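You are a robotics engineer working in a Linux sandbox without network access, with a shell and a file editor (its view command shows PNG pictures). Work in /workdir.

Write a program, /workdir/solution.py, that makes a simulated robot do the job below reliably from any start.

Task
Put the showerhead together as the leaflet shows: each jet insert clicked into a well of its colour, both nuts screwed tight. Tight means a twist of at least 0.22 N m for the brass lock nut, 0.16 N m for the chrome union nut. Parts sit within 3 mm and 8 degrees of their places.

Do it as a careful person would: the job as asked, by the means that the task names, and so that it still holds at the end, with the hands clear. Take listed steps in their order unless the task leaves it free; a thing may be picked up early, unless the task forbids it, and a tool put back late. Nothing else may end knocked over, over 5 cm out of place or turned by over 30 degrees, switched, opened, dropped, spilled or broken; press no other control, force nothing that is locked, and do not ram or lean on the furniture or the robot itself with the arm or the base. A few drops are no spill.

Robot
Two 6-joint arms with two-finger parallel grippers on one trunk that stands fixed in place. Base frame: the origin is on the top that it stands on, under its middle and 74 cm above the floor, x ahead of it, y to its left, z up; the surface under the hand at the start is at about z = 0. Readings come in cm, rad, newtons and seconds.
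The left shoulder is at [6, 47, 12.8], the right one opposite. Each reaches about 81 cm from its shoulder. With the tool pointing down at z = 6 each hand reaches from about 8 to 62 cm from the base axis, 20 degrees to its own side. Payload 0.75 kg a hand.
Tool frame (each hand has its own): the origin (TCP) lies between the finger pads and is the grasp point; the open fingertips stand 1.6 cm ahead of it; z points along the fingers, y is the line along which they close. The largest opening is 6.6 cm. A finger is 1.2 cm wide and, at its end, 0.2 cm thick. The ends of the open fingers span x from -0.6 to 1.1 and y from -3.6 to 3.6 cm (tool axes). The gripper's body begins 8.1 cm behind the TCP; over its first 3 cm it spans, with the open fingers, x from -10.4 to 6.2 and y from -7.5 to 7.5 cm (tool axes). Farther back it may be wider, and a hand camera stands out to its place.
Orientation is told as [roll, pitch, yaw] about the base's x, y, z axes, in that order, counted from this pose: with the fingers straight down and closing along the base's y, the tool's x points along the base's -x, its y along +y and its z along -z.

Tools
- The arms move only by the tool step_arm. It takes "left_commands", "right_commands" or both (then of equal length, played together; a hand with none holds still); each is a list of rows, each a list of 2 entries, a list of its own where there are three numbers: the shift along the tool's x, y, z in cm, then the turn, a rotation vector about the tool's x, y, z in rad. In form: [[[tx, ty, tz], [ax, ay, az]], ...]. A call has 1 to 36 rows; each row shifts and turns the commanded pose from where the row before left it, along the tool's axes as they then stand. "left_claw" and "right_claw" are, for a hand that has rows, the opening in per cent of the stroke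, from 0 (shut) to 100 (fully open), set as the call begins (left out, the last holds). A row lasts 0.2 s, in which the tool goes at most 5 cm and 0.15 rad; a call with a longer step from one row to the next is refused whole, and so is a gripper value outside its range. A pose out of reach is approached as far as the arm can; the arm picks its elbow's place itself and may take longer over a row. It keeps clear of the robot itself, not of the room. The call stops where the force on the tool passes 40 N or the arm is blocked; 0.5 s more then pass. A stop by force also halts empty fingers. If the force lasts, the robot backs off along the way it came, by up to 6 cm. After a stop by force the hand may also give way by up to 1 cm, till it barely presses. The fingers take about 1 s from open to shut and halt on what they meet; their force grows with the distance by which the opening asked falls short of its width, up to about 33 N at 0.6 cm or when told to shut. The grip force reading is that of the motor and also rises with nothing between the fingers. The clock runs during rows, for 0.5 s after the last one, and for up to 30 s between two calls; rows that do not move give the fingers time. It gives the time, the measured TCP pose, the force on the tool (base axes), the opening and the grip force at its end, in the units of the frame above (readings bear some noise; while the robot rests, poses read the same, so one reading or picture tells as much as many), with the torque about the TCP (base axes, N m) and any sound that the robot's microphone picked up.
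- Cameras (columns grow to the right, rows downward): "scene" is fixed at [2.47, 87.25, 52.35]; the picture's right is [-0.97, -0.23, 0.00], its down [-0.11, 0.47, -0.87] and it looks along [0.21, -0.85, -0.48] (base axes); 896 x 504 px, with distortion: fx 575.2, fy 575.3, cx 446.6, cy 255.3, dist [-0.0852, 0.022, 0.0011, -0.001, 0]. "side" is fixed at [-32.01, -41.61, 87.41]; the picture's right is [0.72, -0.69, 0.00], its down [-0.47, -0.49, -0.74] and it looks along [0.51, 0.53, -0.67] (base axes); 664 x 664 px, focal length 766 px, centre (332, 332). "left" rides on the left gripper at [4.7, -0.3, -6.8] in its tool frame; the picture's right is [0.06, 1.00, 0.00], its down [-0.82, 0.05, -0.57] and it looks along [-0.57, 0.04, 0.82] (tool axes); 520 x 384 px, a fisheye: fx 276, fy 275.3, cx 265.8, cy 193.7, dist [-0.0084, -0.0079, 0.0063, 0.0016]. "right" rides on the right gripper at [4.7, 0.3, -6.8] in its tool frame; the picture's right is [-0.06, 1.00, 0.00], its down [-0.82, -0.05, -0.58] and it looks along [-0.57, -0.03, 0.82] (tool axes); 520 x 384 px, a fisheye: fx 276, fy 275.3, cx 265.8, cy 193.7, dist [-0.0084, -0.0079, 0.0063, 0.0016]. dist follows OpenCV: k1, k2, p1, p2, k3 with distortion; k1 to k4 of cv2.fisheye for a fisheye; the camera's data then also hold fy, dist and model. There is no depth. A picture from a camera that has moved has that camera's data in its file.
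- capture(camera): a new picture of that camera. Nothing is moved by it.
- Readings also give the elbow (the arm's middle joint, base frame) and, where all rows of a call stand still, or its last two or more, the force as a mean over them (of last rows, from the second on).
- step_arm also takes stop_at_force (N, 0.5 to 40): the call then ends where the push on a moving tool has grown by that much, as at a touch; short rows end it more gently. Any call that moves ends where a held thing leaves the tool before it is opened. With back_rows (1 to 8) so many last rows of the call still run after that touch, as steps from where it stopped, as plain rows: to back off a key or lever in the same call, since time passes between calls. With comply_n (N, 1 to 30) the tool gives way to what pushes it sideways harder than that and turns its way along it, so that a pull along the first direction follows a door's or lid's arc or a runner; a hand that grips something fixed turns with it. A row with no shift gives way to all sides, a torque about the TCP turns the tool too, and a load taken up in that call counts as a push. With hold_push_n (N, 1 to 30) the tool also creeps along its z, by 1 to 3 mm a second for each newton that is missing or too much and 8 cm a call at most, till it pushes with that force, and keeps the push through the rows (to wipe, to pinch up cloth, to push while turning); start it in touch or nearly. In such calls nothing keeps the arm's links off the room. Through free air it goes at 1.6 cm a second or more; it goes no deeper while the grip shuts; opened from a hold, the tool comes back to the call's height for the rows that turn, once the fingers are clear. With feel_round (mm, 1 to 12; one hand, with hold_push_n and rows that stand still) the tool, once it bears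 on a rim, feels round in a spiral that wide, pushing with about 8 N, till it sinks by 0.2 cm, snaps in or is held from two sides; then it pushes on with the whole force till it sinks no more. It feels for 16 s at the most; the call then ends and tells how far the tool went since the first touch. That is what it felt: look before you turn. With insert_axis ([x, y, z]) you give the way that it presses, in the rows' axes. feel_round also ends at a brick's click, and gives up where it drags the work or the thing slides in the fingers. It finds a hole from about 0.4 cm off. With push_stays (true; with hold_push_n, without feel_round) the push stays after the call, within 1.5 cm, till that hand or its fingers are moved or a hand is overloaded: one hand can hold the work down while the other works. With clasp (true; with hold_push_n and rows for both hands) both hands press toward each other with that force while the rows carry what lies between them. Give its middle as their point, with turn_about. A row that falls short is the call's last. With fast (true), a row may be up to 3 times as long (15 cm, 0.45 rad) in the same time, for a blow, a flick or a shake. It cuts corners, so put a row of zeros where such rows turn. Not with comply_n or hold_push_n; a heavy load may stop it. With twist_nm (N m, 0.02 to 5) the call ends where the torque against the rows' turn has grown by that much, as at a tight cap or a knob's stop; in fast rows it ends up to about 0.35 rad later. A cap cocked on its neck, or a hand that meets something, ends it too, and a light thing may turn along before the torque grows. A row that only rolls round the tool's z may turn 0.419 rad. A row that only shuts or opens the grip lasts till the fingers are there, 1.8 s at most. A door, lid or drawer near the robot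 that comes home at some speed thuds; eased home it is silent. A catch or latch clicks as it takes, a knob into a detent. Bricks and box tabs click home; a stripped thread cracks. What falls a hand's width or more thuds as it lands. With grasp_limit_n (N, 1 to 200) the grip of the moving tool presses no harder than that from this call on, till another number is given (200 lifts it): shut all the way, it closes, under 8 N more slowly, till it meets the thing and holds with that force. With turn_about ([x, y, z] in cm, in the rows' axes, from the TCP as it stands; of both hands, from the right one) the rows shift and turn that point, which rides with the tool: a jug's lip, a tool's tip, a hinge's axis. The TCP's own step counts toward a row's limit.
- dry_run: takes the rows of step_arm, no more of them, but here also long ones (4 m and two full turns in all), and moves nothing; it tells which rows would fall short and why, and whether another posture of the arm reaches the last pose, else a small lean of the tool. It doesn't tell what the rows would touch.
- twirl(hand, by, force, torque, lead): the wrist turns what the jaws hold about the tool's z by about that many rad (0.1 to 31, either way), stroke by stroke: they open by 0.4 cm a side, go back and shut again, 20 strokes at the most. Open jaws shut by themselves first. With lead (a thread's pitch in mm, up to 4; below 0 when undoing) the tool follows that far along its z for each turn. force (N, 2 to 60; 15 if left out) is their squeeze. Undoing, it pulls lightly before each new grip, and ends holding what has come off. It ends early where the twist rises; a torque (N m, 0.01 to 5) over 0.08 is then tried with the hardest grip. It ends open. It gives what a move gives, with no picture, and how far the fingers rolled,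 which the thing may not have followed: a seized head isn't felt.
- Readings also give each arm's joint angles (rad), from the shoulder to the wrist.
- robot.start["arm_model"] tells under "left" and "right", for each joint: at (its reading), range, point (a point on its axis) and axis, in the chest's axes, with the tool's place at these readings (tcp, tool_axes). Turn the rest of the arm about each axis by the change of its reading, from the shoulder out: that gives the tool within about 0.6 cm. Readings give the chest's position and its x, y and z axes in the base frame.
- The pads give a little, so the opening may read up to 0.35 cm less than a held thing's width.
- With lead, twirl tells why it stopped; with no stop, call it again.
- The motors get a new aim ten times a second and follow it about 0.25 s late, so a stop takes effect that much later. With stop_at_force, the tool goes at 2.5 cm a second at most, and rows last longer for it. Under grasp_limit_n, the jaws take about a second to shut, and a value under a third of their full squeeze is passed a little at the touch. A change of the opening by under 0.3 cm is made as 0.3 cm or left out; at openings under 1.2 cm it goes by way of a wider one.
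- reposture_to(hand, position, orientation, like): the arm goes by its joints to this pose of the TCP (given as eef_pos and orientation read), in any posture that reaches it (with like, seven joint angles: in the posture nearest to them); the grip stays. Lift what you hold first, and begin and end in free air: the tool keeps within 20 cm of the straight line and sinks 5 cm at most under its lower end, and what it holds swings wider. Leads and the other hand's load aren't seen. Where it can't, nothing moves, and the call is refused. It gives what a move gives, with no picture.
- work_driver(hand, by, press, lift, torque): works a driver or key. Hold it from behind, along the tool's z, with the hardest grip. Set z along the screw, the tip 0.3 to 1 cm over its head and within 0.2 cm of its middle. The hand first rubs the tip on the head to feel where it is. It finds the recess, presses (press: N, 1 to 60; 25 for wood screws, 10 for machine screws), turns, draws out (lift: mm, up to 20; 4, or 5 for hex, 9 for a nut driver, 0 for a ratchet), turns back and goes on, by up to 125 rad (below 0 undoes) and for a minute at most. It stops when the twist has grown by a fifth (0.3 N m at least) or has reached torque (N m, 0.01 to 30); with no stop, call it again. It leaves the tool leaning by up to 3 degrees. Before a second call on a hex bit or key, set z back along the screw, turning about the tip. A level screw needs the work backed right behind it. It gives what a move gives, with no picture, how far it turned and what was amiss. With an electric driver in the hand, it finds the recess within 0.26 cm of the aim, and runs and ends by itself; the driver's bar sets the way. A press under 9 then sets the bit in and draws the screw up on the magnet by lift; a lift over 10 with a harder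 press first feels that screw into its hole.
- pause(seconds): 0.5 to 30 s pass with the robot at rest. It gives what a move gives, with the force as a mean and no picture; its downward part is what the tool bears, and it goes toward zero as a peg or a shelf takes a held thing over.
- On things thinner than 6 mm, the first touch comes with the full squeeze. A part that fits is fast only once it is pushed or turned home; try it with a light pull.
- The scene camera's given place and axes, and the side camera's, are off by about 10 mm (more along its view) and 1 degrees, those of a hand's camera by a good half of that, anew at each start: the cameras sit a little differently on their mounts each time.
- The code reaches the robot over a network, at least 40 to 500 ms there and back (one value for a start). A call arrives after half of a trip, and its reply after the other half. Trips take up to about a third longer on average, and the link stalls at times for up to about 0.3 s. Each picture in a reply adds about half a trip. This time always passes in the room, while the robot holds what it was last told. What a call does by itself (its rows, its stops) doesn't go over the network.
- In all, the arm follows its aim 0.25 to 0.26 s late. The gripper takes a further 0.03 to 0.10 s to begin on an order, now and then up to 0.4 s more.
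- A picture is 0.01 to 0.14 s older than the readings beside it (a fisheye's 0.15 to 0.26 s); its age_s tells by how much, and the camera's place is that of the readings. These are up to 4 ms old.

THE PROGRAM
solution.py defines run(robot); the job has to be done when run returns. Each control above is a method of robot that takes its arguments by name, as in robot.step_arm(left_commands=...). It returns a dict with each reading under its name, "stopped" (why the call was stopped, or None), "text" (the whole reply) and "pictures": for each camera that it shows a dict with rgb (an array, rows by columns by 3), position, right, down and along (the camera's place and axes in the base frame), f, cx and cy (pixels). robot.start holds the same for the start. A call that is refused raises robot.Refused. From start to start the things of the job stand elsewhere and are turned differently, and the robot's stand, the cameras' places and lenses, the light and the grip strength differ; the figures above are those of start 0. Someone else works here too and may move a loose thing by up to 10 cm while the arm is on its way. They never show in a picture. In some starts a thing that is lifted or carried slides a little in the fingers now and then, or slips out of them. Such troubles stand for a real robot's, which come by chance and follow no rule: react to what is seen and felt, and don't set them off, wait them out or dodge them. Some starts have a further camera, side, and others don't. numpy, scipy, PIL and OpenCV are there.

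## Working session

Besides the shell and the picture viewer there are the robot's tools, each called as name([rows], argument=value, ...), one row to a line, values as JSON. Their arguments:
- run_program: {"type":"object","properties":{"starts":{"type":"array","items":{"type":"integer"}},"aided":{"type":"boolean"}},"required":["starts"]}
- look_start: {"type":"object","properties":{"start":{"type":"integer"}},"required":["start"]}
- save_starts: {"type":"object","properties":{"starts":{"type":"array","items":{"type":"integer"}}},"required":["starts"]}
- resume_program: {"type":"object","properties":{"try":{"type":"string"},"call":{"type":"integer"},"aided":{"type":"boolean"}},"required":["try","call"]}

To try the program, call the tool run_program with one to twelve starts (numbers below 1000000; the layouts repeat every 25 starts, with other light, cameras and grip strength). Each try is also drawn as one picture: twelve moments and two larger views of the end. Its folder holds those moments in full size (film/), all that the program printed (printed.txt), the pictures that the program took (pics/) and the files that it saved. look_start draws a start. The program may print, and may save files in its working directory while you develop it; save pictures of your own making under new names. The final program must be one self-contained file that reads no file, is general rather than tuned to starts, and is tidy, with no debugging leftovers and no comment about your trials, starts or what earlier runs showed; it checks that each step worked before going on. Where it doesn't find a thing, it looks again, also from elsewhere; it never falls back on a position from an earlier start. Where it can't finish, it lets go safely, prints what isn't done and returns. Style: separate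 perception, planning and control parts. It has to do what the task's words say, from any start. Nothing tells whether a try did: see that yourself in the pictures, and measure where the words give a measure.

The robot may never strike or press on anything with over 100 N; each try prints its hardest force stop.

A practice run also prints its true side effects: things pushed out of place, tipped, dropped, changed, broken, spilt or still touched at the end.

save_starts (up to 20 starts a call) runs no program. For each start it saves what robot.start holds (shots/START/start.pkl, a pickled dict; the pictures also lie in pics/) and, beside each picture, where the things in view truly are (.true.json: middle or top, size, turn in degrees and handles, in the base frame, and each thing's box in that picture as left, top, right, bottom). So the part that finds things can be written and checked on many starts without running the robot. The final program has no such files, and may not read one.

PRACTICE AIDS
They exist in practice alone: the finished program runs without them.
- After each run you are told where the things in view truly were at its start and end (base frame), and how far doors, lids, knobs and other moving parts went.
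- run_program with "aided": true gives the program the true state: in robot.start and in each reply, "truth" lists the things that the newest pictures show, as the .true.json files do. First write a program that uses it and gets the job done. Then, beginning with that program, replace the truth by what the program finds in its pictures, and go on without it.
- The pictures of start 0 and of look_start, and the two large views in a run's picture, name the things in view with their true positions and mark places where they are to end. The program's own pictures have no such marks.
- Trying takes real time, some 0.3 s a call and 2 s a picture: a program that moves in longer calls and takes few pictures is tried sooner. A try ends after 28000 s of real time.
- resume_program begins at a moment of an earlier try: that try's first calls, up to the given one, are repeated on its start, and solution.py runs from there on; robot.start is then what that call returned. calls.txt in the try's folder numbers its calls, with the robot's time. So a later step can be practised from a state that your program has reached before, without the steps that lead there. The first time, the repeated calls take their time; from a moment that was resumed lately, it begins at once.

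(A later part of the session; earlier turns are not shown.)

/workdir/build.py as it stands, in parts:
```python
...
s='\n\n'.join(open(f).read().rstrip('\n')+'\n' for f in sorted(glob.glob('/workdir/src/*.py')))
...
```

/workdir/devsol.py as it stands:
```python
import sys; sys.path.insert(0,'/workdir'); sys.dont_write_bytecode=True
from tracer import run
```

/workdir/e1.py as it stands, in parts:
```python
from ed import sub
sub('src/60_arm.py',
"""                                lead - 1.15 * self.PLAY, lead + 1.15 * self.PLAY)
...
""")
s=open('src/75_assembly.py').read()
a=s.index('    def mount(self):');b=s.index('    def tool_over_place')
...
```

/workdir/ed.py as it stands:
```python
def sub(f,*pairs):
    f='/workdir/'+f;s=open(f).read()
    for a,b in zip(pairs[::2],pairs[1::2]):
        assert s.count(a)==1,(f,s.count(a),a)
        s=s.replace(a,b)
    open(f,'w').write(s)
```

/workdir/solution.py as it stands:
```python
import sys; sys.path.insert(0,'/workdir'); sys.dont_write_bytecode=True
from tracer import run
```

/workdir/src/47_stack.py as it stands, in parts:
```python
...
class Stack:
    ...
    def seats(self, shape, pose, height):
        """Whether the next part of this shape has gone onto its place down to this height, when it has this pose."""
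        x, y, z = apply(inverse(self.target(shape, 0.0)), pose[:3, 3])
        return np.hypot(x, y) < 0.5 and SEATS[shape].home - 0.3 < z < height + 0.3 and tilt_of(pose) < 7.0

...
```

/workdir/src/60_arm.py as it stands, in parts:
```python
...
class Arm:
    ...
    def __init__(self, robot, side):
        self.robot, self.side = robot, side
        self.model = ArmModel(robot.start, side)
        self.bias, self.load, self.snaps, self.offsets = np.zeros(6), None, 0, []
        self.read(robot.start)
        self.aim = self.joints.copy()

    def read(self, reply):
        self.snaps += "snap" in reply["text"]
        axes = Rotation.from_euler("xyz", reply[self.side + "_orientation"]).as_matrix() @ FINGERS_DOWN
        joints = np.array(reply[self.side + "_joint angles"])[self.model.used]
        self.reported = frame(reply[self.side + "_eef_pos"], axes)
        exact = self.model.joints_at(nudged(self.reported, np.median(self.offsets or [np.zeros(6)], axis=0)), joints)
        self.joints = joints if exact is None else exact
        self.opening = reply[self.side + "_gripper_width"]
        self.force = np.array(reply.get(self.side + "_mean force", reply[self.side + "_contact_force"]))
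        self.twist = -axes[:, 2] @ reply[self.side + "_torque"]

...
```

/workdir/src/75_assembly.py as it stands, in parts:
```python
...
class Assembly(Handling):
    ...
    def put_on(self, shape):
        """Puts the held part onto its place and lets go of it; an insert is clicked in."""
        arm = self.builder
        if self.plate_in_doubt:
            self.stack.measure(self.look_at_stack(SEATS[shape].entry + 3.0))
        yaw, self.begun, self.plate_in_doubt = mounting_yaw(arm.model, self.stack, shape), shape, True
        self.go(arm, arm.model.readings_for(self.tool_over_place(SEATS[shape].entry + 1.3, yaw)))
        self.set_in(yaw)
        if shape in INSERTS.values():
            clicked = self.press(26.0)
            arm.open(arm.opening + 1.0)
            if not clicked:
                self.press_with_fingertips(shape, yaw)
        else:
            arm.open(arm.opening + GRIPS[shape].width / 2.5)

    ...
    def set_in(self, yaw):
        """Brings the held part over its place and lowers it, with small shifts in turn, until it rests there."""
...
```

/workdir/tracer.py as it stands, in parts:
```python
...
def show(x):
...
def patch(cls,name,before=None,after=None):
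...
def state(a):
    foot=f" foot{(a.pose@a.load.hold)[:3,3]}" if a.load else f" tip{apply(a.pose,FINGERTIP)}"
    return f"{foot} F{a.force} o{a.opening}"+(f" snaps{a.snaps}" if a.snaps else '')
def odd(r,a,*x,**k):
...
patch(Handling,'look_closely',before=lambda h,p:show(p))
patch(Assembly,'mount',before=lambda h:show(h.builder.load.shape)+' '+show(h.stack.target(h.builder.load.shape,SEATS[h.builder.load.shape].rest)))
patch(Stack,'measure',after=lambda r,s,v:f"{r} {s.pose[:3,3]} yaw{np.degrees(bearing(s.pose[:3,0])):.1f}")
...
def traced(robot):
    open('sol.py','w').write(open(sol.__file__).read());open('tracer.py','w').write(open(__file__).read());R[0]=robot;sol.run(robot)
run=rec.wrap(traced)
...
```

```bash
cd /workdir && cat > e2.py <<'EOF'
from ed import sub
sub('src/60_arm.py',
"self.bias, self.load, self.snaps, self.offsets = np.zeros(6), None, 0, []","self.bias, self.load, self.snapped, self.offsets = np.zeros(6), None, False, []",
'self.snaps += "snap" in reply["text"]','self.snapped |= "snap" in reply["text"]')
sub('src/75_assembly.py',
"""        self.set_in(yaw)
""","""        arm.snapped = False
        self.set_in(yaw)
""")
sub('tracer.py','(f" snaps{a.snaps}" if a.snaps else \'\')','(" snapped" if a.snapped else \'\')',
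"patch(Assembly,'mount',before=lambda h:show","patch(Assembly,'return_to',before=lambda h,s:show(s))\npatch(Assembly,'press_with_fingertips',before=lambda h,s,y:show(s))\npatch(Stack,'find',after=lambda r,s,v,sh,h:None if r is not None and s.seats(sh,r.pose,h) else 'NOT SEATED '+show(r))\npatch(Assembly,'put_on',before=lambda h,s:show")
EOF
python3 e2.py && python3 build.py && cat t_plan.py && cat rec.py && (timeout 550 python3 t_plan.py 3 4 9 13 16 20 2>&1 | tail -50 | cut -c1-200)
```

```text
2267 lines
from dev import *
import json,glob,time
ALL={a.name:a for a in PARTS_LIST}
def layout(s):
    T={}
    for f in sorted(glob.glob(f'shots/{s}/pics/*.true.json')):
        for t in json.load(open(f))['things']: T[(t['name'],tuple(t['centre']))]=t
    st=pickle.load(open(f'shots/{s}/start.pkl','rb'));M=[ArmModel(st,h) for h in('left','right')]
    w=World([m.shoulder for m in M]);w.kit=Kit([29.2 if s==0 else 34.2,10,0,0],['green','orange']*3)
    for t in T.values():
        if t['name'] not in ALL: continue
        sh=ALL[t['name']];c=np.array(t['centre'],float);l=c[:2]-w.kit.place[:2]-BOARD_MIDDLE;k=np.argmax(np.abs(l)-BOARD_HALF)
        h=bearing(np.eye(2)[k]*np.sign(l[k]));R=rotation(UP*h)@rotation([0,np.radians(t['tilt']),0])
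        w.loose.append(Part(sh,frame(c-R[:,2]*sh.height/2,R)))
    return w,M
if __name__=='__main__':
  POSES=[]
  for s in map(int,sys.argv[1:]) if sys.argv[1:] else range(25):
    w,M=layout(s);o=[];t0=time.time()
    for sh in PARTS_LIST:
        gs=[(Planner(w,M[0],p).best_grasp(M,p.pose),p) for p in w.found(sh)];gs=[g for g in gs if g[0]] 
        if not gs: o.append('NONE '+sh.name);continue
        g,p=min(gs,key=lambda g:g[0].cost);txt=sh.name.split()[-1][:3]+f"({p.pose[0,3]:.0f},{p.pose[1,3]:.0f},t{tilt_of(p.pose):.0f})";show=tilt_of(p.pose)>3 or sh is SHELL and s<2
        for k in range(4):
            pl=Planner(w,M[0],p);g=pl.best_grasp(M,p.pose)
            if g is None: txt+=' NONE';show=True;break
            sl=np.degrees(slant_of(g.hold));txt+=f" {'LR'[M.index(g.model)]}s{sl:.0f}a{angle_between(g.tool[:3,2],-UP):.0f}c{g.cost:.1f}";w.forget(p);POSES.append((s,M.index(g.model),g.tool,g.opening))
            direct=g.model is M[0] and abs(sl)<1
            show|=g.cost>(1 if direct else 3.6) or abs(sl)>1
            if direct: break
            q=pl.placing(g.model,g.hold) or pl.any_placing(g.model,g.hold);txt+="*"*int(askew(g.hold));p=Part(sh,q.rest);w.loose.append(p);txt+=f">({q.rest[0,3]:.0f},{q.rest[1,3]:.0f},t{tilt_of(q.rest):.0f}b{angle_between(q.tool[:3,2],-UP):.0f})";POSES.append((s,M.index(g.model),q.tool,g.opening))
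        if show: o.append(txt)
    print(s,round(time.time()-t0,1),' | '.join(o))
  pickle.dump(POSES,open('/tmp/poses.pkl','wb'))
"""dev: records every call and reply; Replay feeds them back offline."""
import pickle,time,sys,traceback,cv2,numpy as np
def pack(r):
    r=dict(r)
    if r.get('pictures'):
        r['pictures']={k:{**p,'rgb':cv2.imencode('.png',np.ascontiguousarray(p['rgb']),[cv2.IMWRITE_PNG_COMPRESSION,1])[1]} for k,p in r['pictures'].items()}
    return r
def unpack(r):
    r=dict(r)
    if r.get('pictures'): r['pictures']={k:{**p,'rgb':cv2.imdecode(p['rgb'],1)} for k,p in r['pictures'].items()}
    return r
class Rec:
    def __init__(s,robot):
        s._r=robot;s.start=robot.start;s.Refused=robot.Refused;s._f=open('rec.pkl','wb');s.n=0;s.last=robot.start;s.truth=robot.start.get('truth')
        pickle.dump(('start',{},pack(robot.start)),s._f)
    def __getattr__(s,name):
        def call(**kw):
            try: r=getattr(s._r,name)(**kw)
            except s.Refused as e:
                pickle.dump((name,kw,{'refused':str(e)}),s._f);s._f.flush();raise
            s.n+=1;s.last=r;s.truth=r.get('truth',s.truth)
            pickle.dump((name,kw,pack(r)),s._f);s._f.flush();return r
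        return call
def load(d):
    out=[]
    with open(d+'/rec.pkl','rb') as f:
        while True:
            try: out.append(pickle.load(f))
            except Exception: return out
class End(BaseException): pass
class Replay:
    class Refused(Exception): pass
    def __init__(s,d,stop=None): s.L=load(d);s.start=s.last=unpack(s.L[0][2]);s.n=0;s.stop=stop;s.truth=s.start.get('truth')
    def __getattr__(s,name):
        def call(**kw):
            s.n+=1
            if s.n>=len(s.L) or (s.stop and s.n>s.stop): raise End('end')
            n,k,r=s.L[s.n]
            if n!=name: raise End(f'diverged at {s.n}: {n} recorded, {name} asked')
            if 'refused' in r: raise s.Refused(r['refused'])
            s.last=r;s.truth=r.get('truth',s.truth);return unpack(r)
        return call
def wrap(fn):
    def run(robot):
        so=sys.stdout;sys.stdout=open('out.txt','w',buffering=1);t=time.time();c=time.process_time()
        try: fn(Rec(robot))
        except Exception: traceback.print_exc(file=sys.stdout);print(traceback.format_exc()[-300:],file=so)
        print('real',round(time.time()-t),'cpu',round(time.process_time()-c));sys.stdout.close();sys.stdout=so
    return run
3 9.9 ins(31,-22,t31) Rs-20a11c4.1>(23,1,t0b6) Ls-0a0c0.0 | ins(18,-19,t90) Rs54a36c5.4>(23,1,t0b26) Ls-0a0c0.0 | ins(18,6,t90) Ls-62a28c4.9>(16,10,t0b34) Ls-0a0c0.0 | she(41,-10,t0) Rs-0a0c3.8>(23,-5
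4 36.7 ins(19,-9,t28) Ls-0a28c0.6 | ins(31,-22,t27) Rs-20a7c4.0>(23,1,t0b6) Ls-0a0c0.0 | ins(8,5,t0) Ls-0a0c2.9 | she(39,-12,t0) Rs-0a0c3.8>(23,-5,t0b0) Ls-0a0c0.0 | swi(15,36,t98) Ls-135a37c9.7>(23,2
9 1.8 ins(23,-22,t27) Rs-20a7c4.0>(23,1,t0b6) Ls-0a0c0.0 | ins(9,3,t0) Ls-0a0c1.5 | she(39,-12,t0) Rs-0a0c3.8>(23,-5,t0b0) Ls-0a0c0.0 | str(20,39,t0) Ls-0a0c2.2
13 12.4 ins(19,-6,t31) Ls-0a31c0.7 | ins(18,11,t90) Ls54a36c4.8>(16,11,t0b26) Ls-0a0c0.0 | ins(30,-23,t90) Rs-90a0c7.4>(24,2,t90b0) Ls54a36c4.9>(16,10,t0b26) Ls-0a0c0.0 | she(39,-12,t0) Rs-0a0c3.8>(23
16 1.7 she(39,-12,t0) Rs-0a0c3.8>(23,-5,t0b0) Ls-0a0c0.0 | nut(10,34,t0) Ls-20a20c3.6>(13,24,t0b6) Ls-0a0c0.0
20 6.2 ins(21,-22,t28) Rs-20a8c4.0>(23,2,t0b6) Ls-0a0c0.0 | ins(18,-1,t90) Ls-62a28c5.0>(16,10,t0b34) Ls-0a0c0.0 | she(39,-12,t0) Rs-0a0c3.8>(23,-5,t0b0) Ls-0a0c0.0 | str(20,41,t0) Ls-20a20c3.5>(28,37
```

```bash
cd /workdir && cp devsol.py solution.py && python3 -c "
import tracer"
```

```text
(no output)
```

run_program(starts=[101,106,108,110,111,112,114,117,118,120,122,123], aided=true)

```text
start 101: the program ran to its end; ended at 1677 s after 852 calls; force stops 0; side effects: none; picture: runs/028_start101/film.png
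truly, at the start (base frame, cm): spreader disc middle [38.6, 39.5, 1.8], turned -59.0 degrees; back shell middle [39.2, -11.5, 3.3], turned -90.0 degrees; rubber washer middle [41.5, 22.5, 2.1], turned -90.0 degrees; red strainer middle [7.7, 23.9, 0.7], turned -35.0 degrees; brass swivel middle [28.8, 46.7, 1.1], turned 8.0 degrees; orange jet insert middle [14.1, 2.9, 1.0], turned 118.0 degrees; green jet insert middle [28.0, -2.5, 1.9], turned -90.0 degrees; orange jet insert middle [18.4, -1.9, 1.4], turned -167.0 degrees; green jet insert middle [21.6, -19.2, 1.9], turned -70.0 degrees; orange jet insert middle [20.8, 14.4, 1.9], turned -24.0 degrees; green jet insert middle [20.7, 9.6, 1.9], turned 164.0 degrees; brass lock nut middle [26.3, 35.9, 2.2], turned 174.0 degrees; chrome union nut middle [23.4, 23.5, 2.5], turned -178.0 degrees; face plate middle [33.1, 10.0, 4.6], turned -90.0 degrees; blue work board middle [33.0, 10.0, 1.1], turned -90.0 degrees; orange t-shirt middle [35.6, 61.8, 3.2], its own corners (two of the hem, then the upper outer ends) [[36.0, 53.9, 0.1], [35.2, 61.1, 0.1], [45.4, 66.7, 0.1], [27.9, 56.3, 0.1]], the middle of its top edge [37.9, 70.2, 0.5], 20% lying open
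truly, at the end (base frame, cm): spreader disc middle [34.3, 9.8, 4.2], turned -101.0 degrees; back shell middle [34.2, 9.8, 4.4], turned -95.0 degrees; rubber washer middle [34.2, 9.8, 6.9], turned -101.0 degrees; red strainer middle [34.2, 9.8, 10.0], turned -8.0 degrees; brass swivel middle [34.2, 9.8, 11.8], turned -166.0 degrees; orange jet insert middle [29.9, 9.9, 2.4], turned -165.0 degrees; green jet insert middle [32.2, 13.6, 2.4], turned -85.0 degrees; orange jet insert middle [36.2, 6.0, 2.4], turned 143.0 degrees; green jet insert middle [31.9, 6.1, 2.4], turned -111.0 degrees; orange jet insert middle [36.5, 13.4, 2.4], turned -79.0 degrees; green jet insert middle [38.5, 9.6, 2.4], turned -128.0 degrees; brass lock nut middle [34.2, 9.8, 8.5], turned 139.0 degrees; chrome union nut middle [34.2, 9.8, 10.5], turned 53.0 degrees; orange t-shirt middle [35.6, 61.8, 3.2], its own corners (two of the hem, then the upper outer ends) [[36.0, 53.9, 0.1], [35.2, 61.1, 0.1], [45.4, 66.7, 0.1], [27.9, 56.3, 0.1]], the middle of its top edge [37.9, 70.2, 0.5], 20% lying open; face plate middle [33.1, 9.8, 4.6], turned -92.0 degrees; blue work board middle [33.0, 10.0, 1.1], turned -90.0 degrees

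start 106: the program ran to its end; ended at 1727 s after 802 calls; force stops 0; side effects: none; picture: runs/028_start106/film.png
truly, at the start (base frame, cm): spreader disc middle [39.0, 32.5, 1.8], turned -90.0 degrees; back shell middle [39.2, -11.5, 3.3], turned -90.0 degrees; rubber washer middle [41.5, 22.5, 2.1], turned -90.0 degrees; red strainer middle [30.0, 32.8, 1.6], turned -104.0 degrees; brass swivel middle [34.6, 47.1, 1.1], turned 1.0 degrees; orange jet insert middle [21.4, -7.6, 1.9], turned -141.0 degrees; green jet insert middle [24.6, -14.1, 1.9], turned 48.0 degrees; orange jet insert middle [11.1, 7.5, 1.0], turned 7.0 degrees; green jet insert middle [27.9, -1.0, 1.9], turned -64.0 degrees; orange jet insert middle [20.0, -14.9, 1.9], turned -69.0 degrees; green jet insert middle [21.4, 14.6, 1.9], turned 4.0 degrees; brass lock nut middle [4.1, 21.3, 1.3], turned -132.0 degrees; chrome union nut middle [22.5, 38.4, 2.5], turned 104.0 degrees; orange t-shirt middle [35.6, 61.8, 3.2], its own corners (two of the hem, then the upper outer ends) [[36.0, 53.9, 0.1], [35.2, 61.1, 0.1], [45.4, 66.7, 0.1], [27.9, 56.3, 0.1]], the middle of its top edge [37.9, 70.2, 0.5], 20% lying open; face plate middle [33.1, 10.0, 4.6], turned -90.0 degrees; blue work board middle [33.0, 10.0, 1.1], turned -90.0 degrees
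truly, at the end (base frame, cm): spreader disc middle [34.2, 9.8, 4.2], turned -121.0 degrees; back shell middle [34.1, 9.8, 4.4], turned -51.0 degrees; rubber washer middle [34.1, 9.8, 6.9], turned -110.0 degrees; red strainer middle [34.2, 9.8, 10.0], turned -137.0 degrees; brass swivel middle [34.2, 9.8, 11.8], turned 147.0 degrees; orange jet insert middle [36.4, 13.5, 2.4], turned -179.0 degrees; green jet insert middle [31.9, 6.2, 2.4], turned 21.0 degrees; orange jet insert middle [29.9, 10.0, 2.4], turned 103.0 degrees; green jet insert middle [32.1, 13.6, 2.4], turned -59.0 degrees; orange jet insert middle [36.2, 6.1, 2.4], turned -55.0 degrees; green jet insert middle [38.5, 9.7, 2.4], turned 68.0 degrees; brass lock nut middle [34.2, 9.8, 8.5], turned -167.0 degrees; chrome union nut middle [34.2, 9.8, 10.5], turned 89.0 degrees; orange t-shirt middle [35.6, 61.8, 3.2], its own corners (two of the hem, then the upper outer ends) [[36.0, 53.9, 0.1], [35.2, 61.1, 0.1], [45.4, 66.7, 0.1], [27.9, 56.3, 0.1]], the middle of its top edge [37.9, 70.2, 0.5], 20% lying open; face plate middle [33.1, 9.9, 4.6], turned -92.0 degrees; blue work board middle [33.0, 10.0, 1.1], turned -90.0 degrees

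start 108: the program ran to its end; ended at 1616 s after 750 calls; force stops 0; side effects: none; picture: runs/028_start108/film.png
truly, at the start (base frame, cm): spreader disc middle [39.0, 32.5, 1.8], turned -90.0 degrees; back shell middle [39.2, -11.5, 3.3], turned -90.0 degrees; rubber washer middle [41.5, 22.5, 2.1], turned -90.0 degrees; red strainer middle [15.9, 28.3, 0.7], turned -150.0 degrees; brass swivel middle [21.0, 39.6, 3.1], turned 174.0 degrees; orange jet insert middle [14.2, -9.1, 1.0], turned -92.0 degrees; green jet insert middle [21.9, 10.0, 1.9], turned -13.0 degrees; orange jet insert middle [14.4, -2.8, 1.0], turned 92.0 degrees; green jet insert middle [28.9, -16.6, 1.9], turned 108.0 degrees; orange jet insert middle [27.9, -22.2, 1.4], turned 30.0 degrees; green jet insert middle [19.7, -19.5, 1.9], turned -112.0 degrees; brass lock nut middle [25.8, 29.5, 2.2], turned 25.0 degrees; chrome union nut middle [29.9, 35.1, 2.5], turned 180.0 degrees; orange t-shirt middle [35.6, 61.8, 3.2], its own corners (two of the hem, then the upper outer ends) [[36.0, 53.9, 0.1], [35.2, 61.1, 0.1], [45.4, 66.7, 0.1], [27.9, 56.3, 0.1]], the middle of its top edge [37.9, 70.2, 0.5], 20% lying open; face plate middle [33.1, 10.0, 4.6], turned -90.0 degrees; blue work board middle [33.0, 10.0, 1.1], turned -90.0 degrees
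truly, at the end (base frame, cm): spreader disc middle [34.4, 10.0, 4.2], turned -121.0 degrees; back shell middle [34.4, 10.0, 4.4], turned -51.0 degrees; rubber washer middle [34.4, 10.0, 6.9], turned -109.0 degrees; red strainer middle [34.4, 10.0, 10.0], turned -145.0 degrees; brass swivel middle [34.5, 10.0, 11.8], turned 143.0 degrees; orange jet insert middle [30.1, 10.0, 2.4], turned -12.0 degrees; green jet insert middle [38.7, 9.9, 2.4], turned 21.0 degrees; orange jet insert middle [36.6, 13.7, 2.4], turned 50.0 degrees; green jet insert middle [32.3, 13.7, 2.4], turned 133.0 degrees; orange jet insert middle [36.5, 6.2, 2.4], turned -3.0 degrees; green jet insert middle [32.2, 6.3, 2.4], turned -157.0 degrees; brass lock nut middle [34.4, 10.0, 8.5], turned 37.0 degrees; chrome union nut middle [34.4, 10.0, 10.5], turned 142.0 degrees; orange t-shirt middle [35.6, 61.8, 3.2], its own corners (two of the hem, then the upper outer ends) [[36.0, 53.9, 0.1], [35.2, 61.1, 0.1], [45.4, 66.7, 0.1], [27.9, 56.3, 0.1]], the middle of its top edge [37.9, 70.2, 0.5], 20% lying open; face plate middle [33.3, 10.0, 4.6], turned -91.0 degrees; blue work board middle [33.0, 10.0, 1.1], turned -90.0 degrees

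start 110: the program ran to its end; ended at 1421 s after 728 calls; force stops 0; side effects: none; picture: runs/028_start110/film.png
truly, at the start (base frame, cm): spreader disc middle [37.4, 38.0, 1.8], turned 29.0 degrees; back shell middle [39.2, -11.5, 3.3], turned -90.0 degrees; rubber washer middle [41.5, 22.5, 2.1], turned -90.0 degrees; red strainer middle [15.8, 20.3, 0.7], turned -73.0 degrees; brass swivel middle [27.8, 49.5, 2.2], turned 126.0 degrees; orange jet insert middle [15.5, -8.4, 1.0], turned -170.0 degrees; green jet insert middle [27.4, -0.4, 1.9], turned -176.0 degrees; orange jet insert middle [15.9, 4.3, 1.0], turned -137.0 degrees; green jet insert middle [24.6, -16.2, 1.9], turned 8.0 degrees; orange jet insert middle [21.1, 11.0, 1.9], turned 89.0 degrees; green jet insert middle [29.4, -17.0, 1.9], turned 160.0 degrees; brass lock nut middle [8.3, 29.2, 1.3], turned -99.0 degrees; chrome union nut middle [9.7, 21.1, 1.6], turned -125.0 degrees; orange t-shirt middle [35.6, 61.8, 3.2], its own corners (two of the hem, then the upper outer ends) [[36.0, 53.9, 0.1], [35.2, 61.1, 0.1], [45.4, 66.7, 0.1], [27.9, 56.3, 0.1]], the middle of its top edge [37.9, 70.2, 0.5], 20% lying open
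truly, at the end (base frame, cm): spreader disc middle [34.1, 9.9, 4.2], turned -9.0 degrees; back shell middle [34.1, 9.9, 4.4], turned -52.0 degrees; rubber washer middle [34.1, 9.9, 6.9], turned -66.0 degrees; red strainer middle [34.1, 9.9, 10.0], turned -59.0 degrees; brass swivel middle [34.2, 9.9, 11.8], turned 155.0 degrees; orange jet insert middle [29.8, 10.0, 2.4], turned -90.0 degrees; green jet insert middle [38.4, 9.8, 2.4], turned -110.0 degrees; orange jet insert middle [36.2, 6.1, 2.4], turned -118.0 degrees; green jet insert middle [32.1, 13.6, 2.4], turned 40.0 degrees; orange jet insert middle [36.4, 13.6, 2.4], turned 35.0 degrees; green jet insert middle [31.9, 6.2, 2.4], turned 126.0 degrees; brass lock nut middle [34.1, 9.9, 8.5], turned -77.0 degrees; chrome union nut middle [34.1, 9.9, 10.5], turned -93.0 degrees; orange t-shirt middle [35.6, 61.8, 3.2], its own corners (two of the hem, then the upper outer ends) [[36.0, 53.9, 0.1], [35.2, 61.1, 0.1], [45.4, 66.7, 0.1], [27.9, 56.3, 0.1]], the middle of its top edge [37.9, 70.2, 0.5], 20% lying open; face plate middle [33.0, 9.9, 4.6], turned -91.0 degrees; blue work board middle [33.0, 10.0, 1.1], turned -90.0 degrees

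start 111: the program ran to its end; ended at 1578 s after 742 calls; force stops 0; side effects: none; picture: runs/028_start111/film.png
truly, at the start (base frame, cm): spreader disc middle [43.4, 39.4, 1.8], turned 95.0 degrees; back shell middle [39.2, -11.5, 3.3], turned -90.0 degrees; rubber washer middle [41.5, 22.5, 2.1], turned -90.0 degrees; red strainer middle [23.7, 41.6, 1.2], turned -35.0 degrees; brass swivel middle [28.4, 35.8, 3.1], turned -139.0 degrees; orange jet insert middle [12.6, 5.9, 1.0], turned -23.0 degrees; green jet insert middle [31.8, -1.0, 1.9], turned -100.0 degrees; orange jet insert middle [14.5, -4.5, 1.0], turned 109.0 degrees; green jet insert middle [24.2, -14.3, 1.9], turned -83.0 degrees; orange jet insert middle [23.8, -20.1, 1.9], turned -80.0 degrees; green jet insert middle [29.2, -11.3, 1.9], turned 170.0 degrees; brass lock nut middle [9.7, 24.0, 1.3], turned -177.0 degrees; chrome union nut middle [25.4, 21.5, 2.5], turned 75.0 degrees; orange t-shirt middle [35.6, 61.8, 3.2], its own corners (two of the hem, then the upper outer ends) [[36.0, 53.9, 0.1], [35.2, 61.1, 0.1], [45.4, 66.7, 0.1], [27.9, 56.3, 0.1]], the middle of its top edge [37.9, 70.2, 0.5], 20% lying open; face plate middle [33.1, 10.0, 4.6], turned -90.0 degrees; blue work board middle [33.0, 10.0, 1.1], turned -90.0 degrees
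truly, at the end (base frame, cm): spreader disc middle [34.3, 10.0, 4.2], turned 53.0 degrees; back shell middle [34.2, 10.0, 4.4], turned -51.0 degrees; rubber washer middle [34.2, 10.0, 6.9], turned -107.0 degrees; red strainer middle [34.2, 9.9, 10.0], turned -135.0 degrees; brass swivel middle [34.2, 10.0, 11.8], turned -169.0 degrees; orange jet insert middle [36.4, 13.7, 2.4], turned -62.0 degrees; green jet insert middle [38.5, 10.0, 2.4], turned -23.0 degrees; orange jet insert middle [29.9, 10.0, 2.4], turned -171.0 degrees; green jet insert middle [32.0, 6.3, 2.4], turned -105.0 degrees; orange jet insert middle [36.3, 6.2, 2.4], turned -58.0 degrees; green jet insert middle [32.1, 13.7, 2.4], turned 104.0 degrees; brass lock nut middle [34.2, 10.0, 8.5], turned -156.0 degrees; chrome union nut middle [34.2, 10.0, 10.5], turned 80.0 degrees; orange t-shirt middle [35.6, 61.8, 3.2], its own corners (two of the hem, then the upper outer ends) [[36.0, 53.9, 0.1], [35.2, 61.1, 0.1], [45.4, 66.7, 0.1], [27.9, 56.3, 0.1]], the middle of its top edge [37.9, 70.2, 0.5], 20% lying open; face plate middle [33.1, 10.0, 4.6], turned -91.0 degrees; blue work board middle [33.0, 10.0, 1.1], turned -90.0 degrees

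start 112: the program ran to its end; ended at 1615 s after 821 calls; force stops 0; side effects: none; picture: runs/028_start112/film.png
truly, at the start (base frame, cm): spreader disc middle [40.4, 41.3, 1.8], turned 80.0 degrees; back shell middle [39.2, -11.5, 3.3], turned -90.0 degrees; rubber washer middle [41.5, 22.5, 2.1], turned -90.0 degrees; red strainer middle [18.5, 27.3, 1.1], turned -161.0 degrees; brass swivel middle [15.0, 37.5, 1.1], turned 62.0 degrees; orange jet insert middle [11.5, -3.7, 1.0], turned 0.0 degrees; green jet insert middle [29.5, -0.8, 1.9], turned 135.0 degrees; orange jet insert middle [10.6, 5.4, 1.0], turned 154.0 degrees; green jet insert middle [28.0, -17.0, 1.9], turned 6.0 degrees; orange jet insert middle [27.6, -8.1, 1.9], turned -91.0 degrees; green jet insert middle [20.3, -19.0, 1.9], turned -148.0 degrees; brass lock nut middle [26.9, 42.3, 1.8], turned 104.0 degrees; chrome union nut middle [23.0, 21.3, 2.5], turned -69.0 degrees; orange t-shirt middle [35.6, 61.8, 3.2], its own corners (two of the hem, then the upper outer ends) [[36.0, 53.9, 0.1], [35.2, 61.1, 0.1], [45.4, 66.7, 0.1], [27.9, 56.3, 0.1]], the middle of its top edge [37.9, 70.2, 0.5], 20% lying open; face plate middle [33.1, 10.0, 4.6], turned -90.0 degrees; blue work board middle [33.0, 10.0, 1.1], turned -90.0 degrees
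truly, at the end (base frame, cm): spreader disc middle [34.1, 9.9, 4.2], turned 42.0 degrees; back shell middle [34.1, 9.9, 4.4], turned -51.0 degrees; rubber washer middle [34.1, 9.9, 6.9], turned -109.0 degrees; red strainer middle [34.2, 9.8, 10.0], turned 156.0 degrees; brass swivel middle [34.2, 9.8, 11.8], turned 112.0 degrees; orange jet insert middle [29.8, 9.9, 2.4], turned 68.0 degrees; green jet insert middle [38.4, 9.8, 2.4], turned -163.0 degrees; orange jet insert middle [36.3, 13.5, 2.4], turned 146.0 degrees; green jet insert middle [32.0, 13.6, 2.4], turned 41.0 degrees; orange jet insert middle [36.2, 6.1, 2.4], turned -72.0 degrees; green jet insert middle [31.9, 6.2, 2.4], turned 169.0 degrees; brass lock nut middle [34.1, 9.9, 8.5], turned -15.0 degrees; chrome union nut middle [34.1, 9.9, 10.5], turned -135.0 degrees; orange t-shirt middle [35.6, 61.8, 3.2], its own corners (two of the hem, then the upper outer ends) [[36.0, 53.9, 0.1], [35.2, 61.1, 0.1], [45.4, 66.7, 0.1], [27.9, 56.3, 0.1]], the middle of its top edge [37.9, 70.2, 0.5], 20% lying open; face plate middle [33.0, 9.9, 4.6], turned -91.0 degrees; blue work board middle [33.1, 9.9, 1.1], turned -90.0 degrees

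start 114: the program ran to its end; ended at 1676 s after 842 calls; force stops 0; side effects: none; picture: runs/028_start114/film.png
truly, at the start (base frame, cm): spreader disc middle [42.4, 39.4, 1.8], turned -97.0 degrees; back shell middle [39.2, -11.5, 3.3], turned -90.0 degrees; rubber washer middle [41.5, 22.5, 2.1], turned -90.0 degrees; red strainer middle [15.1, 21.5, 0.7], turned -21.0 degrees; brass swivel middle [27.1, 32.0, 3.1], turned 90.0 degrees; orange jet insert middle [10.7, -7.5, 1.0], turned 91.0 degrees; green jet insert middle [27.3, -7.9, 1.9], turned -118.0 degrees; orange jet insert middle [13.5, -2.9, 1.0], turned -43.0 degrees; green jet insert middle [28.3, -22.3, 1.3], turned 29.0 degrees; orange jet insert middle [19.9, -20.4, 1.9], turned 150.0 degrees; green jet insert middle [28.0, -14.5, 1.9], turned -90.0 degrees; brass lock nut middle [23.7, 42.5, 1.8], turned 133.0 degrees; chrome union nut middle [12.8, 32.0, 1.6], turned -153.0 degrees; orange t-shirt middle [35.6, 61.8, 3.2], its own corners (two of the hem, then the upper outer ends) [[36.0, 53.9, 0.1], [35.2, 61.1, 0.1], [45.4, 66.7, 0.1], [27.9, 56.3, 0.1]], the middle of its top edge [37.9, 70.2, 0.5], 20% lying open
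truly, at the end (base frame, cm): spreader disc middle [34.1, 9.9, 4.2], turned -139.0 degrees; back shell middle [34.0, 9.9, 4.4], turned -51.0 degrees; rubber washer middle [34.0, 10.0, 6.9], turned -107.0 degrees; red strainer middle [34.1, 10.0, 10.0], turned -6.0 degrees; brass swivel middle [34.1, 9.9, 11.8], turned 70.0 degrees; orange jet insert middle [29.7, 10.0, 2.4], turned 156.0 degrees; green jet insert middle [38.3, 9.9, 2.4], turned -39.0 degrees; orange jet insert middle [36.2, 13.7, 2.4], turned -83.0 degrees; green jet insert middle [31.8, 6.3, 2.4], turned -47.0 degrees; orange jet insert middle [36.1, 6.2, 2.4], turned 167.0 degrees; green jet insert middle [31.9, 13.7, 2.4], turned -68.0 degrees; brass lock nut middle [34.0, 10.0, 8.5], turned 118.0 degrees; chrome union nut middle [34.0, 10.0, 10.5], turned -135.0 degrees; orange t-shirt middle [35.6, 61.8, 3.2], its own corners (two of the hem, then the upper outer ends) [[36.0, 53.9, 0.1], [35.2, 61.1, 0.1], [45.4, 66.7, 0.1], [27.9, 56.3, 0.1]], the middle of its top edge [37.9, 70.2, 0.5], 20% lying open; face plate middle [32.9, 10.0, 4.6], turned -91.0 degrees; blue work board middle [33.0, 10.0, 1.1], turned -90.0 degrees

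start 117: the program ran to its end; ended at 1583 s after 795 calls; force stops 0; side effects: none; picture: runs/028_start117/film.png
truly, at the start (base frame, cm): spreader disc middle [37.8, 38.7, 1.8], turned 56.0 degrees; back shell middle [39.5, -7.2, 3.3], turned -105.0 degrees; rubber washer middle [41.5, 22.5, 2.1], turned -90.0 degrees; red strainer middle [23.5, 40.1, 1.6], turned 12.0 degrees; brass swivel middle [20.5, 31.7, 3.1], turned -160.0 degrees; orange jet insert middle [11.4, -2.1, 1.0], turned 168.0 degrees; green jet insert middle [28.0, -2.5, 1.9], turned -90.0 degrees; orange jet insert middle [13.6, 5.3, 1.0], turned 82.0 degrees; green jet insert middle [21.2, 15.6, 1.9], turned 60.0 degrees; orange jet insert middle [26.0, -22.2, 1.4], turned 79.0 degrees; green jet insert middle [34.5, -18.5, 1.9], turned -13.0 degrees; brass lock nut middle [32.0, 26.3, 2.2], turned 104.0 degrees; chrome union nut middle [14.4, 22.5, 1.6], turned 77.0 degrees; face plate middle [33.1, 10.0, 4.6], turned -90.0 degrees; blue work board middle [33.0, 10.0, 1.1], turned -90.0 degrees; orange t-shirt middle [35.6, 61.8, 3.2], its own corners (two of the hem, then the upper outer ends) [[36.0, 53.9, 0.1], [35.2, 61.1, 0.1], [45.4, 66.7, 0.1], [27.9, 56.3, 0.1]], the middle of its top edge [37.9, 70.2, 0.5], 20% lying open
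truly, at the end (base frame, cm): spreader disc middle [34.3, 10.1, 4.2], turned 19.0 degrees; back shell middle [34.3, 10.1, 4.4], turned -69.0 degrees; rubber washer middle [34.3, 10.1, 6.9], turned -108.0 degrees; red strainer middle [34.3, 10.1, 10.0], turned -22.0 degrees; brass swivel middle [34.3, 10.1, 11.8], turned -169.0 degrees; orange jet insert middle [36.4, 6.3, 2.4], turned -69.0 degrees; green jet insert middle [38.6, 10.1, 2.4], turned -25.0 degrees; orange jet insert middle [36.5, 13.8, 2.4], turned 41.0 degrees; green jet insert middle [32.2, 13.8, 2.4], turned 63.0 degrees; orange jet insert middle [30.0, 10.1, 2.4], turned 128.0 degrees; green jet insert middle [32.1, 6.4, 2.4], turned -68.0 degrees; brass lock nut middle [34.3, 10.1, 8.5], turned 80.0 degrees; chrome union nut middle [34.3, 10.1, 10.5], turned 97.0 degrees; orange t-shirt middle [35.6, 61.8, 3.2], its own corners (two of the hem, then the upper outer ends) [[36.0, 53.9, 0.1], [35.2, 61.1, 0.1], [45.4, 66.7, 0.1], [27.9, 56.3, 0.1]], the middle of its top edge [37.9, 70.2, 0.5], 20% lying open; face plate middle [33.2, 10.1, 4.6], turned -90.0 degrees; blue work board middle [33.0, 10.0, 1.1], turned -90.0 degrees

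start 118: the program ran to its end; ended at 57 s after 29 calls; force stops 0; side effects: none; picture: runs/028_start118/film.png
truly, at the start (base frame, cm): spreader disc middle [39.5, 41.4, 1.7], turned -39.0 degrees; back shell middle [39.2, -11.5, 3.3], turned -90.0 degrees; rubber washer middle [41.5, 22.5, 2.1], turned -90.0 degrees; red strainer middle [20.5, 20.2, 1.6], turned -150.0 degrees; brass swivel middle [12.9, 34.7, 1.1], turned 126.0 degrees; orange jet insert middle [10.0, 5.5, 1.0], turned -142.0 degrees; green jet insert middle [16.9, -23.4, 1.2], turned 178.0 degrees; orange jet insert middle [12.8, -0.3, 1.0], turned -60.0 degrees; green jet insert middle [20.0, 15.7, 1.9], turned 169.0 degrees; orange jet insert middle [20.7, -14.6, 1.9], turned 69.0 degrees; green jet insert middle [26.6, -19.6, 1.9], turned 48.0 degrees; brass lock nut middle [20.0, 28.0, 2.2], turned 151.0 degrees; chrome union nut middle [9.4, 24.0, 1.6], turned -50.0 degrees; orange t-shirt middle [35.6, 61.8, 3.2], its own corners (two of the hem, then the upper outer ends) [[36.0, 53.9, 0.1], [35.2, 61.1, 0.1], [45.4, 66.7, 0.1], [27.9, 56.3, 0.1]], the middle of its top edge [37.9, 70.2, 0.5], 20% lying open; face plate middle [33.1, 10.0, 4.6], turned -90.0 degrees; blue work board middle [33.0, 10.0, 1.1], turned -90.0 degrees
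truly, at the end (base frame, cm): spreader disc middle [39.5, 41.4, 1.7], turned -39.0 degrees; back shell middle [39.2, -11.5, 3.3], turned -90.0 degrees; rubber washer middle [41.5, 22.5, 2.1], turned -90.0 degrees; red strainer middle [20.5, 20.2, 1.6], turned -150.0 degrees; brass swivel middle [12.9, 34.7, 1.1], turned 126.0 degrees; orange jet insert middle [10.0, 5.5, 1.0], turned -142.0 degrees; green jet insert middle [16.9, -23.4, 1.2], turned 178.0 degrees; orange jet insert middle [12.8, -0.3, 1.0], turned -60.0 degrees; green jet insert middle [20.0, 15.7, 1.9], turned 169.0 degrees; orange jet insert middle [20.7, -14.6, 1.9], turned 69.0 degrees; green jet insert middle [26.6, -19.6, 1.9], turned 48.0 degrees; brass lock nut middle [20.0, 28.0, 2.2], turned 151.0 degrees; chrome union nut middle [9.4, 24.0, 1.6], turned -50.0 degrees; orange t-shirt middle [35.6, 61.8, 3.2], its own corners (two of the hem, then the upper outer ends) [[36.0, 53.9, 0.1], [35.2, 61.1, 0.1], [45.4, 66.7, 0.1], [27.9, 56.3, 0.1]], the middle of its top edge [37.9, 70.2, 0.5], 20% lying open; face plate middle [33.1, 10.0, 4.6], turned -90.0 degrees; blue work board middle [33.0, 10.0, 1.1], turned -90.0 degrees

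start 120: the program ran to its end; ended at 1966 s after 835 calls; force stops 0; side effects: none; picture: runs/028_start120/film.png
truly, at the start (base frame, cm): spreader disc middle [39.6, 38.6, 1.8], turned -31.0 degrees; back shell middle [39.2, -11.5, 3.3], turned -90.0 degrees; rubber washer middle [41.5, 22.5, 2.1], turned -90.0 degrees; red strainer middle [20.3, 40.7, 1.6], turned 117.0 degrees; brass swivel middle [21.0, 30.0, 3.1], turned -77.0 degrees; orange jet insert middle [16.8, -1.0, 1.2], turned -87.0 degrees; green jet insert middle [28.4, -12.9, 1.9], turned -105.0 degrees; orange jet insert middle [11.7, 4.8, 1.0], turned -132.0 degrees; green jet insert middle [20.3, 10.9, 1.9], turned 48.0 degrees; orange jet insert middle [21.4, -22.2, 1.3], turned 179.0 degrees; green jet insert middle [27.9, -20.1, 1.9], turned 136.0 degrees; brass lock nut middle [14.0, 24.5, 1.3], turned -73.0 degrees; chrome union nut middle [23.4, 24.0, 2.5], turned 117.0 degrees; face plate middle [33.1, 10.0, 4.6], turned -90.0 degrees; blue work board middle [33.0, 10.0, 1.1], turned -90.0 degrees; orange t-shirt middle [35.6, 61.8, 3.2], its own corners (two of the hem, then the upper outer ends) [[36.0, 53.9, 0.1], [35.2, 61.1, 0.1], [45.4, 66.7, 0.1], [27.9, 56.3, 0.1]], the middle of its top edge [37.9, 70.2, 0.5], 20% lying open
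truly, at the end (base frame, cm): spreader disc middle [34.1, 9.9, 4.2], turned -70.0 degrees; back shell middle [34.1, 10.0, 4.4], turned -47.0 degrees; rubber washer middle [34.1, 9.9, 6.9], turned -105.0 degrees; red strainer middle [34.1, 10.0, 10.0], turned 89.0 degrees; brass swivel middle [34.1, 10.0, 11.8], turned -86.0 degrees; orange jet insert middle [36.2, 6.2, 2.4], turned 154.0 degrees; green jet insert middle [32.0, 13.7, 2.4], turned -51.0 degrees; orange jet insert middle [36.3, 13.6, 2.4], turned -139.0 degrees; green jet insert middle [38.4, 9.9, 2.4], turned 117.0 degrees; orange jet insert middle [29.8, 10.0, 2.4], turned -131.0 degrees; green jet insert middle [31.9, 6.2, 2.4], turned 104.0 degrees; brass lock nut middle [34.1, 9.9, 8.5], turned -63.0 degrees; chrome union nut middle [34.1, 9.9, 10.5], turned 119.0 degrees; orange t-shirt middle [35.6, 61.8, 3.2], its own corners (two of the hem, then the upper outer ends) [[36.0, 53.9, 0.1], [35.2, 61.1, 0.1], [45.4, 66.7, 0.1], [27.9, 56.3, 0.1]], the middle of its top edge [37.9, 70.2, 0.5], 20% lying open; face plate middle [33.0, 9.9, 4.6], turned -90.0 degrees; blue work board middle [33.0, 10.0, 1.1], turned -90.0 degrees

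start 122: the program ran to its end; ended at 1422 s after 761 calls; force stops 0; side effects: none; picture: runs/028_start122/film.png
truly, at the start (base frame, cm): spreader disc middle [40.8, 36.8, 1.8], turned 3.0 degrees; back shell middle [39.2, -11.5, 3.3], turned -90.0 degrees; rubber washer middle [41.5, 22.5, 2.1], turned -90.0 degrees; red strainer middle [11.8, 23.9, 0.7], turned -162.0 degrees; brass swivel middle [13.3, 30.7, 2.2], turned -128.0 degrees; orange jet insert middle [20.1, -7.7, 1.9], turned 101.0 degrees; green jet insert middle [23.0, -16.1, 1.9], turned 94.0 degrees; orange jet insert middle [15.4, -7.7, 1.0], turned -121.0 degrees; green jet insert middle [18.4, 11.6, 1.4], turned 80.0 degrees; orange jet insert middle [28.8, -16.3, 1.9], turned -115.0 degrees; green jet insert middle [23.4, -20.2, 1.9], turned -125.0 degrees; brass lock nut middle [30.2, 22.4, 2.2], turned 93.0 degrees; chrome union nut middle [24.6, 42.0, 2.2], turned 84.0 degrees; orange t-shirt middle [35.6, 61.8, 3.2], its own corners (two of the hem, then the upper outer ends) [[36.0, 53.9, 0.1], [35.2, 61.1, 0.1], [45.4, 66.7, 0.1], [27.9, 56.3, 0.1]], the middle of its top edge [37.9, 70.2, 0.5], 20% lying open; face plate middle [33.1, 10.0, 4.6], turned -90.0 degrees; blue work board middle [33.0, 10.0, 1.1], turned -90.0 degrees
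truly, at the end (base frame, cm): spreader disc middle [34.2, 9.8, 4.2], turned -35.0 degrees; back shell middle [34.2, 9.7, 4.4], turned -51.0 degrees; rubber washer middle [34.2, 9.8, 6.9], turned -109.0 degrees; red strainer middle [34.3, 9.8, 10.0], turned -142.0 degrees; brass swivel middle [34.3, 9.8, 11.8], turned -118.0 degrees; orange jet insert middle [36.5, 13.4, 2.4], turned 53.0 degrees; green jet insert middle [32.2, 13.6, 2.4], turned 110.0 degrees; orange jet insert middle [29.9, 9.9, 2.4], turned -43.0 degrees; green jet insert middle [38.5, 9.6, 2.4], turned 85.0 degrees; orange jet insert middle [36.2, 6.0, 2.4], turned -91.0 degrees; green jet insert middle [31.9, 6.1, 2.4], turned -166.0 degrees; brass lock nut middle [34.2, 9.8, 8.5], turned 78.0 degrees; chrome union nut middle [34.2, 9.8, 10.5], turned -28.0 degrees; orange t-shirt middle [35.6, 61.8, 3.2], its own corners (two of the hem, then the upper outer ends) [[36.0, 53.9, 0.1], [35.2, 61.1, 0.1], [45.4, 66.7, 0.1], [27.9, 56.3, 0.1]], the middle of its top edge [37.9, 70.2, 0.5], 20% lying open; face plate middle [33.1, 9.8, 4.6], turned -92.0 degrees; blue work board middle [33.0, 10.0, 1.1], turned -90.0 degrees

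start 123: the program ran to its end; ended at 1837 s after 882 calls; force stops 0; side effects: none; picture: runs/028_start123/film.png
truly, at the start (base frame, cm): spreader disc middle [39.9, 34.6, 1.8], turned 161.0 degrees; back shell middle [40.1, -9.4, 3.3], turned 173.0 degrees; rubber washer middle [41.5, 22.5, 2.1], turned -90.0 degrees; red strainer middle [11.4, 20.9, 0.7], turned 126.0 degrees; brass swivel middle [28.5, 38.7, 3.1], turned 85.0 degrees; orange jet insert middle [21.9, -12.4, 1.9], turned 97.0 degrees; green jet insert middle [29.1, -7.9, 1.9], turned -124.0 degrees; orange jet insert middle [19.8, 7.5, 1.9], turned -155.0 degrees; green jet insert middle [26.7, -19.5, 1.9], turned -172.0 degrees; orange jet insert middle [27.1, -12.8, 1.9], turned 47.0 degrees; green jet insert middle [18.4, -17.3, 1.4], turned 102.0 degrees; brass lock nut middle [33.0, 22.5, 2.2], turned -90.0 degrees; chrome union nut middle [18.5, 30.1, 2.2], turned 65.0 degrees; face plate middle [33.1, 10.0, 4.6], turned -90.0 degrees; blue work board middle [33.0, 10.0, 1.1], turned -90.0 degrees; showerhead leaflet middle [60.3, 12.9, 13.3], turned -88.0 degrees
truly, at the end (base frame, cm): spreader disc middle [34.2, 9.8, 4.2], turned 126.0 degrees; back shell middle [34.2, 9.7, 4.4], turned -149.0 degrees; rubber washer middle [34.2, 9.7, 6.9], turned -109.0 degrees; red strainer middle [34.2, 9.8, 10.0], turned 150.0 degrees; brass swivel middle [34.2, 9.8, 11.8], turned 45.0 degrees; orange jet insert middle [29.9, 9.9, 2.4], turned 171.0 degrees; green jet insert middle [38.5, 9.6, 2.4], turned -13.0 degrees; orange jet insert middle [36.5, 13.4, 2.4], turned 156.0 degrees; green jet insert middle [32.2, 13.6, 2.4], turned -94.0 degrees; orange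 jet insert middle [36.2, 6.0, 2.4], turned 67.0 degrees; green jet insert middle [31.9, 6.1, 2.4], turned 133.0 degrees; brass lock nut middle [34.2, 9.8, 8.5], turned -111.0 degrees; chrome union nut middle [34.2, 9.8, 10.5], turned -48.0 degrees; orange t-shirt middle [35.6, 61.8, 3.2], its own corners (two of the hem, then the upper outer ends) [[36.0, 53.9, 0.1], [35.2, 61.1, 0.1], [45.4, 66.7, 0.1], [27.9, 56.3, 0.1]], the middle of its top edge [37.9, 70.2, 0.5], 20% lying open; face plate middle [33.1, 9.8, 4.6], turned -92.0 degrees; blue work board middle [33.0, 10.0, 1.1], turned -90.0 degrees
```

```bash
cd /workdir && for d in runs/028_*; do echo "== $d"; grep -v '^\[' $d/out.txt | grep -v '^  ' | uniq -c | cut -c1-160; done; cat runs/028_start118/out.txt | cut -c1-220; cat runs/028_start118/calls.txt | cut -c1-150; cat vw.py
```

```text
== runs/028_start101
      1 back shell: the back shell slipped out of the fingers
      1 brass swivel: the brass swivel slipped out of the fingers
      1 chrome union nut: the chrome union nut slipped out of the fingers
      1 The showerhead is put together.
      1 real 2279 cpu 101
== runs/028_start106
      1 brass swivel: the brass swivel slipped out of the fingers
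      1 The showerhead is put together.
      1 real 2339 cpu 87
== runs/028_start108
      1 The showerhead is put together.
      1 real 2162 cpu 41
== runs/028_start110
      1  n=13 missing ()
      1 rubber washer: it is not where it was
      1 The showerhead is put together.
      1 real 1935 cpu 37
== runs/028_start111
      1 green jet insert: it is not where it was
      1 The showerhead is put together.
      1 real 2132 cpu 39
== runs/028_start112
      1 brass lock nut: it is not where it was
      1 The showerhead is put together.
      1 real 2261 cpu 74
== runs/028_start114
      1 orange jet insert: it is not where it was
      1 The showerhead is put together.
      1 real 2227 cpu 46
== runs/028_start117
      1 green jet insert or orange jet insert: the orange jet insert slipped out of the fingers
      1 green jet insert: it is not where it was
      1 The showerhead is put together.
      1 real 2136 cpu 48
== runs/028_start118
      1 the left hand's camera does not show the face plate
      1 Not mounted: green jet insert, orange jet insert, spreader disc, back shell, rubber washer, brass lock nut, red strainer, brass swivel, chrome union nut
      1 real 57 cpu 3
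== runs/028_start120
      1 red strainer: the red strainer slipped out of the fingers
      1 The showerhead is put together.
      1 real 2644 cpu 50
== runs/028_start122
      1 The showerhead is put together.
      1 real 1973 cpu 41
== runs/028_start123
      2 green jet insert: the green jet insert slipped out of the fingers
      1 The showerhead is put together.
      1 real 2483 cpu 51
[5 t0]  add_kit -> MISSED
[8 t0]  add_kit -> MISSED
[10 t0]  add_kit -> MISSED
[12 t0]  add_kit -> MISSED
[15 t0]  add_kit -> MISSED
[18 t0]  add_kit -> MISSED
[20 t0]  add_kit -> MISSED
[22 t0]  add_kit -> MISSED
[24 t0]  add_kit -> MISSED
[27 t0]  add_kit -> MISSED
[27 t0]  calibrate TROUBLE the left hand's camera does not show the face plate
[27 t0]  prepare TROUBLE the left hand's camera does not show the face plate
the left hand's camera does not show the face plate
Not mounted: green jet insert, orange jet insert, spreader disc, back shell, rubber washer, brass lock nut, red strainer, brass swivel, chrome union nut
real 57 cpu 3
1 1.9 s step_arm
2 4.0 s step_arm
3 8.0 s step_arm
4 9.7 s step_arm
5 9.9 s capture
6 12.0 s step_arm
7 14.9 s step_arm
8 15.1 s capture
9 19.6 s step_arm
10 19.8 s capture
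11 22.6 s step_arm
12 22.8 s capture
13 24.9 s step_arm
14 28.2 s step_arm
15 28.4 s capture
16 32.5 s step_arm
17 34.2 s step_arm
18 34.5 s capture
19 37.7 s step_arm
20 37.9 s capture
21 41.0 s step_arm
22 41.3 s capture
23 45.0 s step_arm
24 45.3 s capture
25 47.3 s step_arm
26 50.6 s step_arm
27 50.8 s capture
28 52.9 s step_arm
29 56.4 s step_arm
import sys; sys.path.insert(0,'/workdir')
import rec,mont,numpy as np,cv2
d=sys.argv[1];ns=[int(x) for x in sys.argv[2].split(',')]
L=rec.load('/workdir/runs/'+d)
ims=[]
for n in ns:
    while L[n][0]!='capture': n-=1
    r=rec.unpack(L[n][2]);im=list(r['pictures'].values())[0]['rgb'][:,:,::-1].copy()
    cv2.putText(im,str(n),(5,20),0,.7,(255,255,0),2);ims.append(im)
mont.mont(ims,'/workdir/v/a.png',int(sys.argv[3]) if len(sys.argv)>3 else 3,float(sys.argv[4]) if len(sys.argv)>4 else 1)
```

```bash
cd /workdir && python3 vw.py 028_start118 5,8,10,12,15,18 3 1
```

```text
(no output)
```

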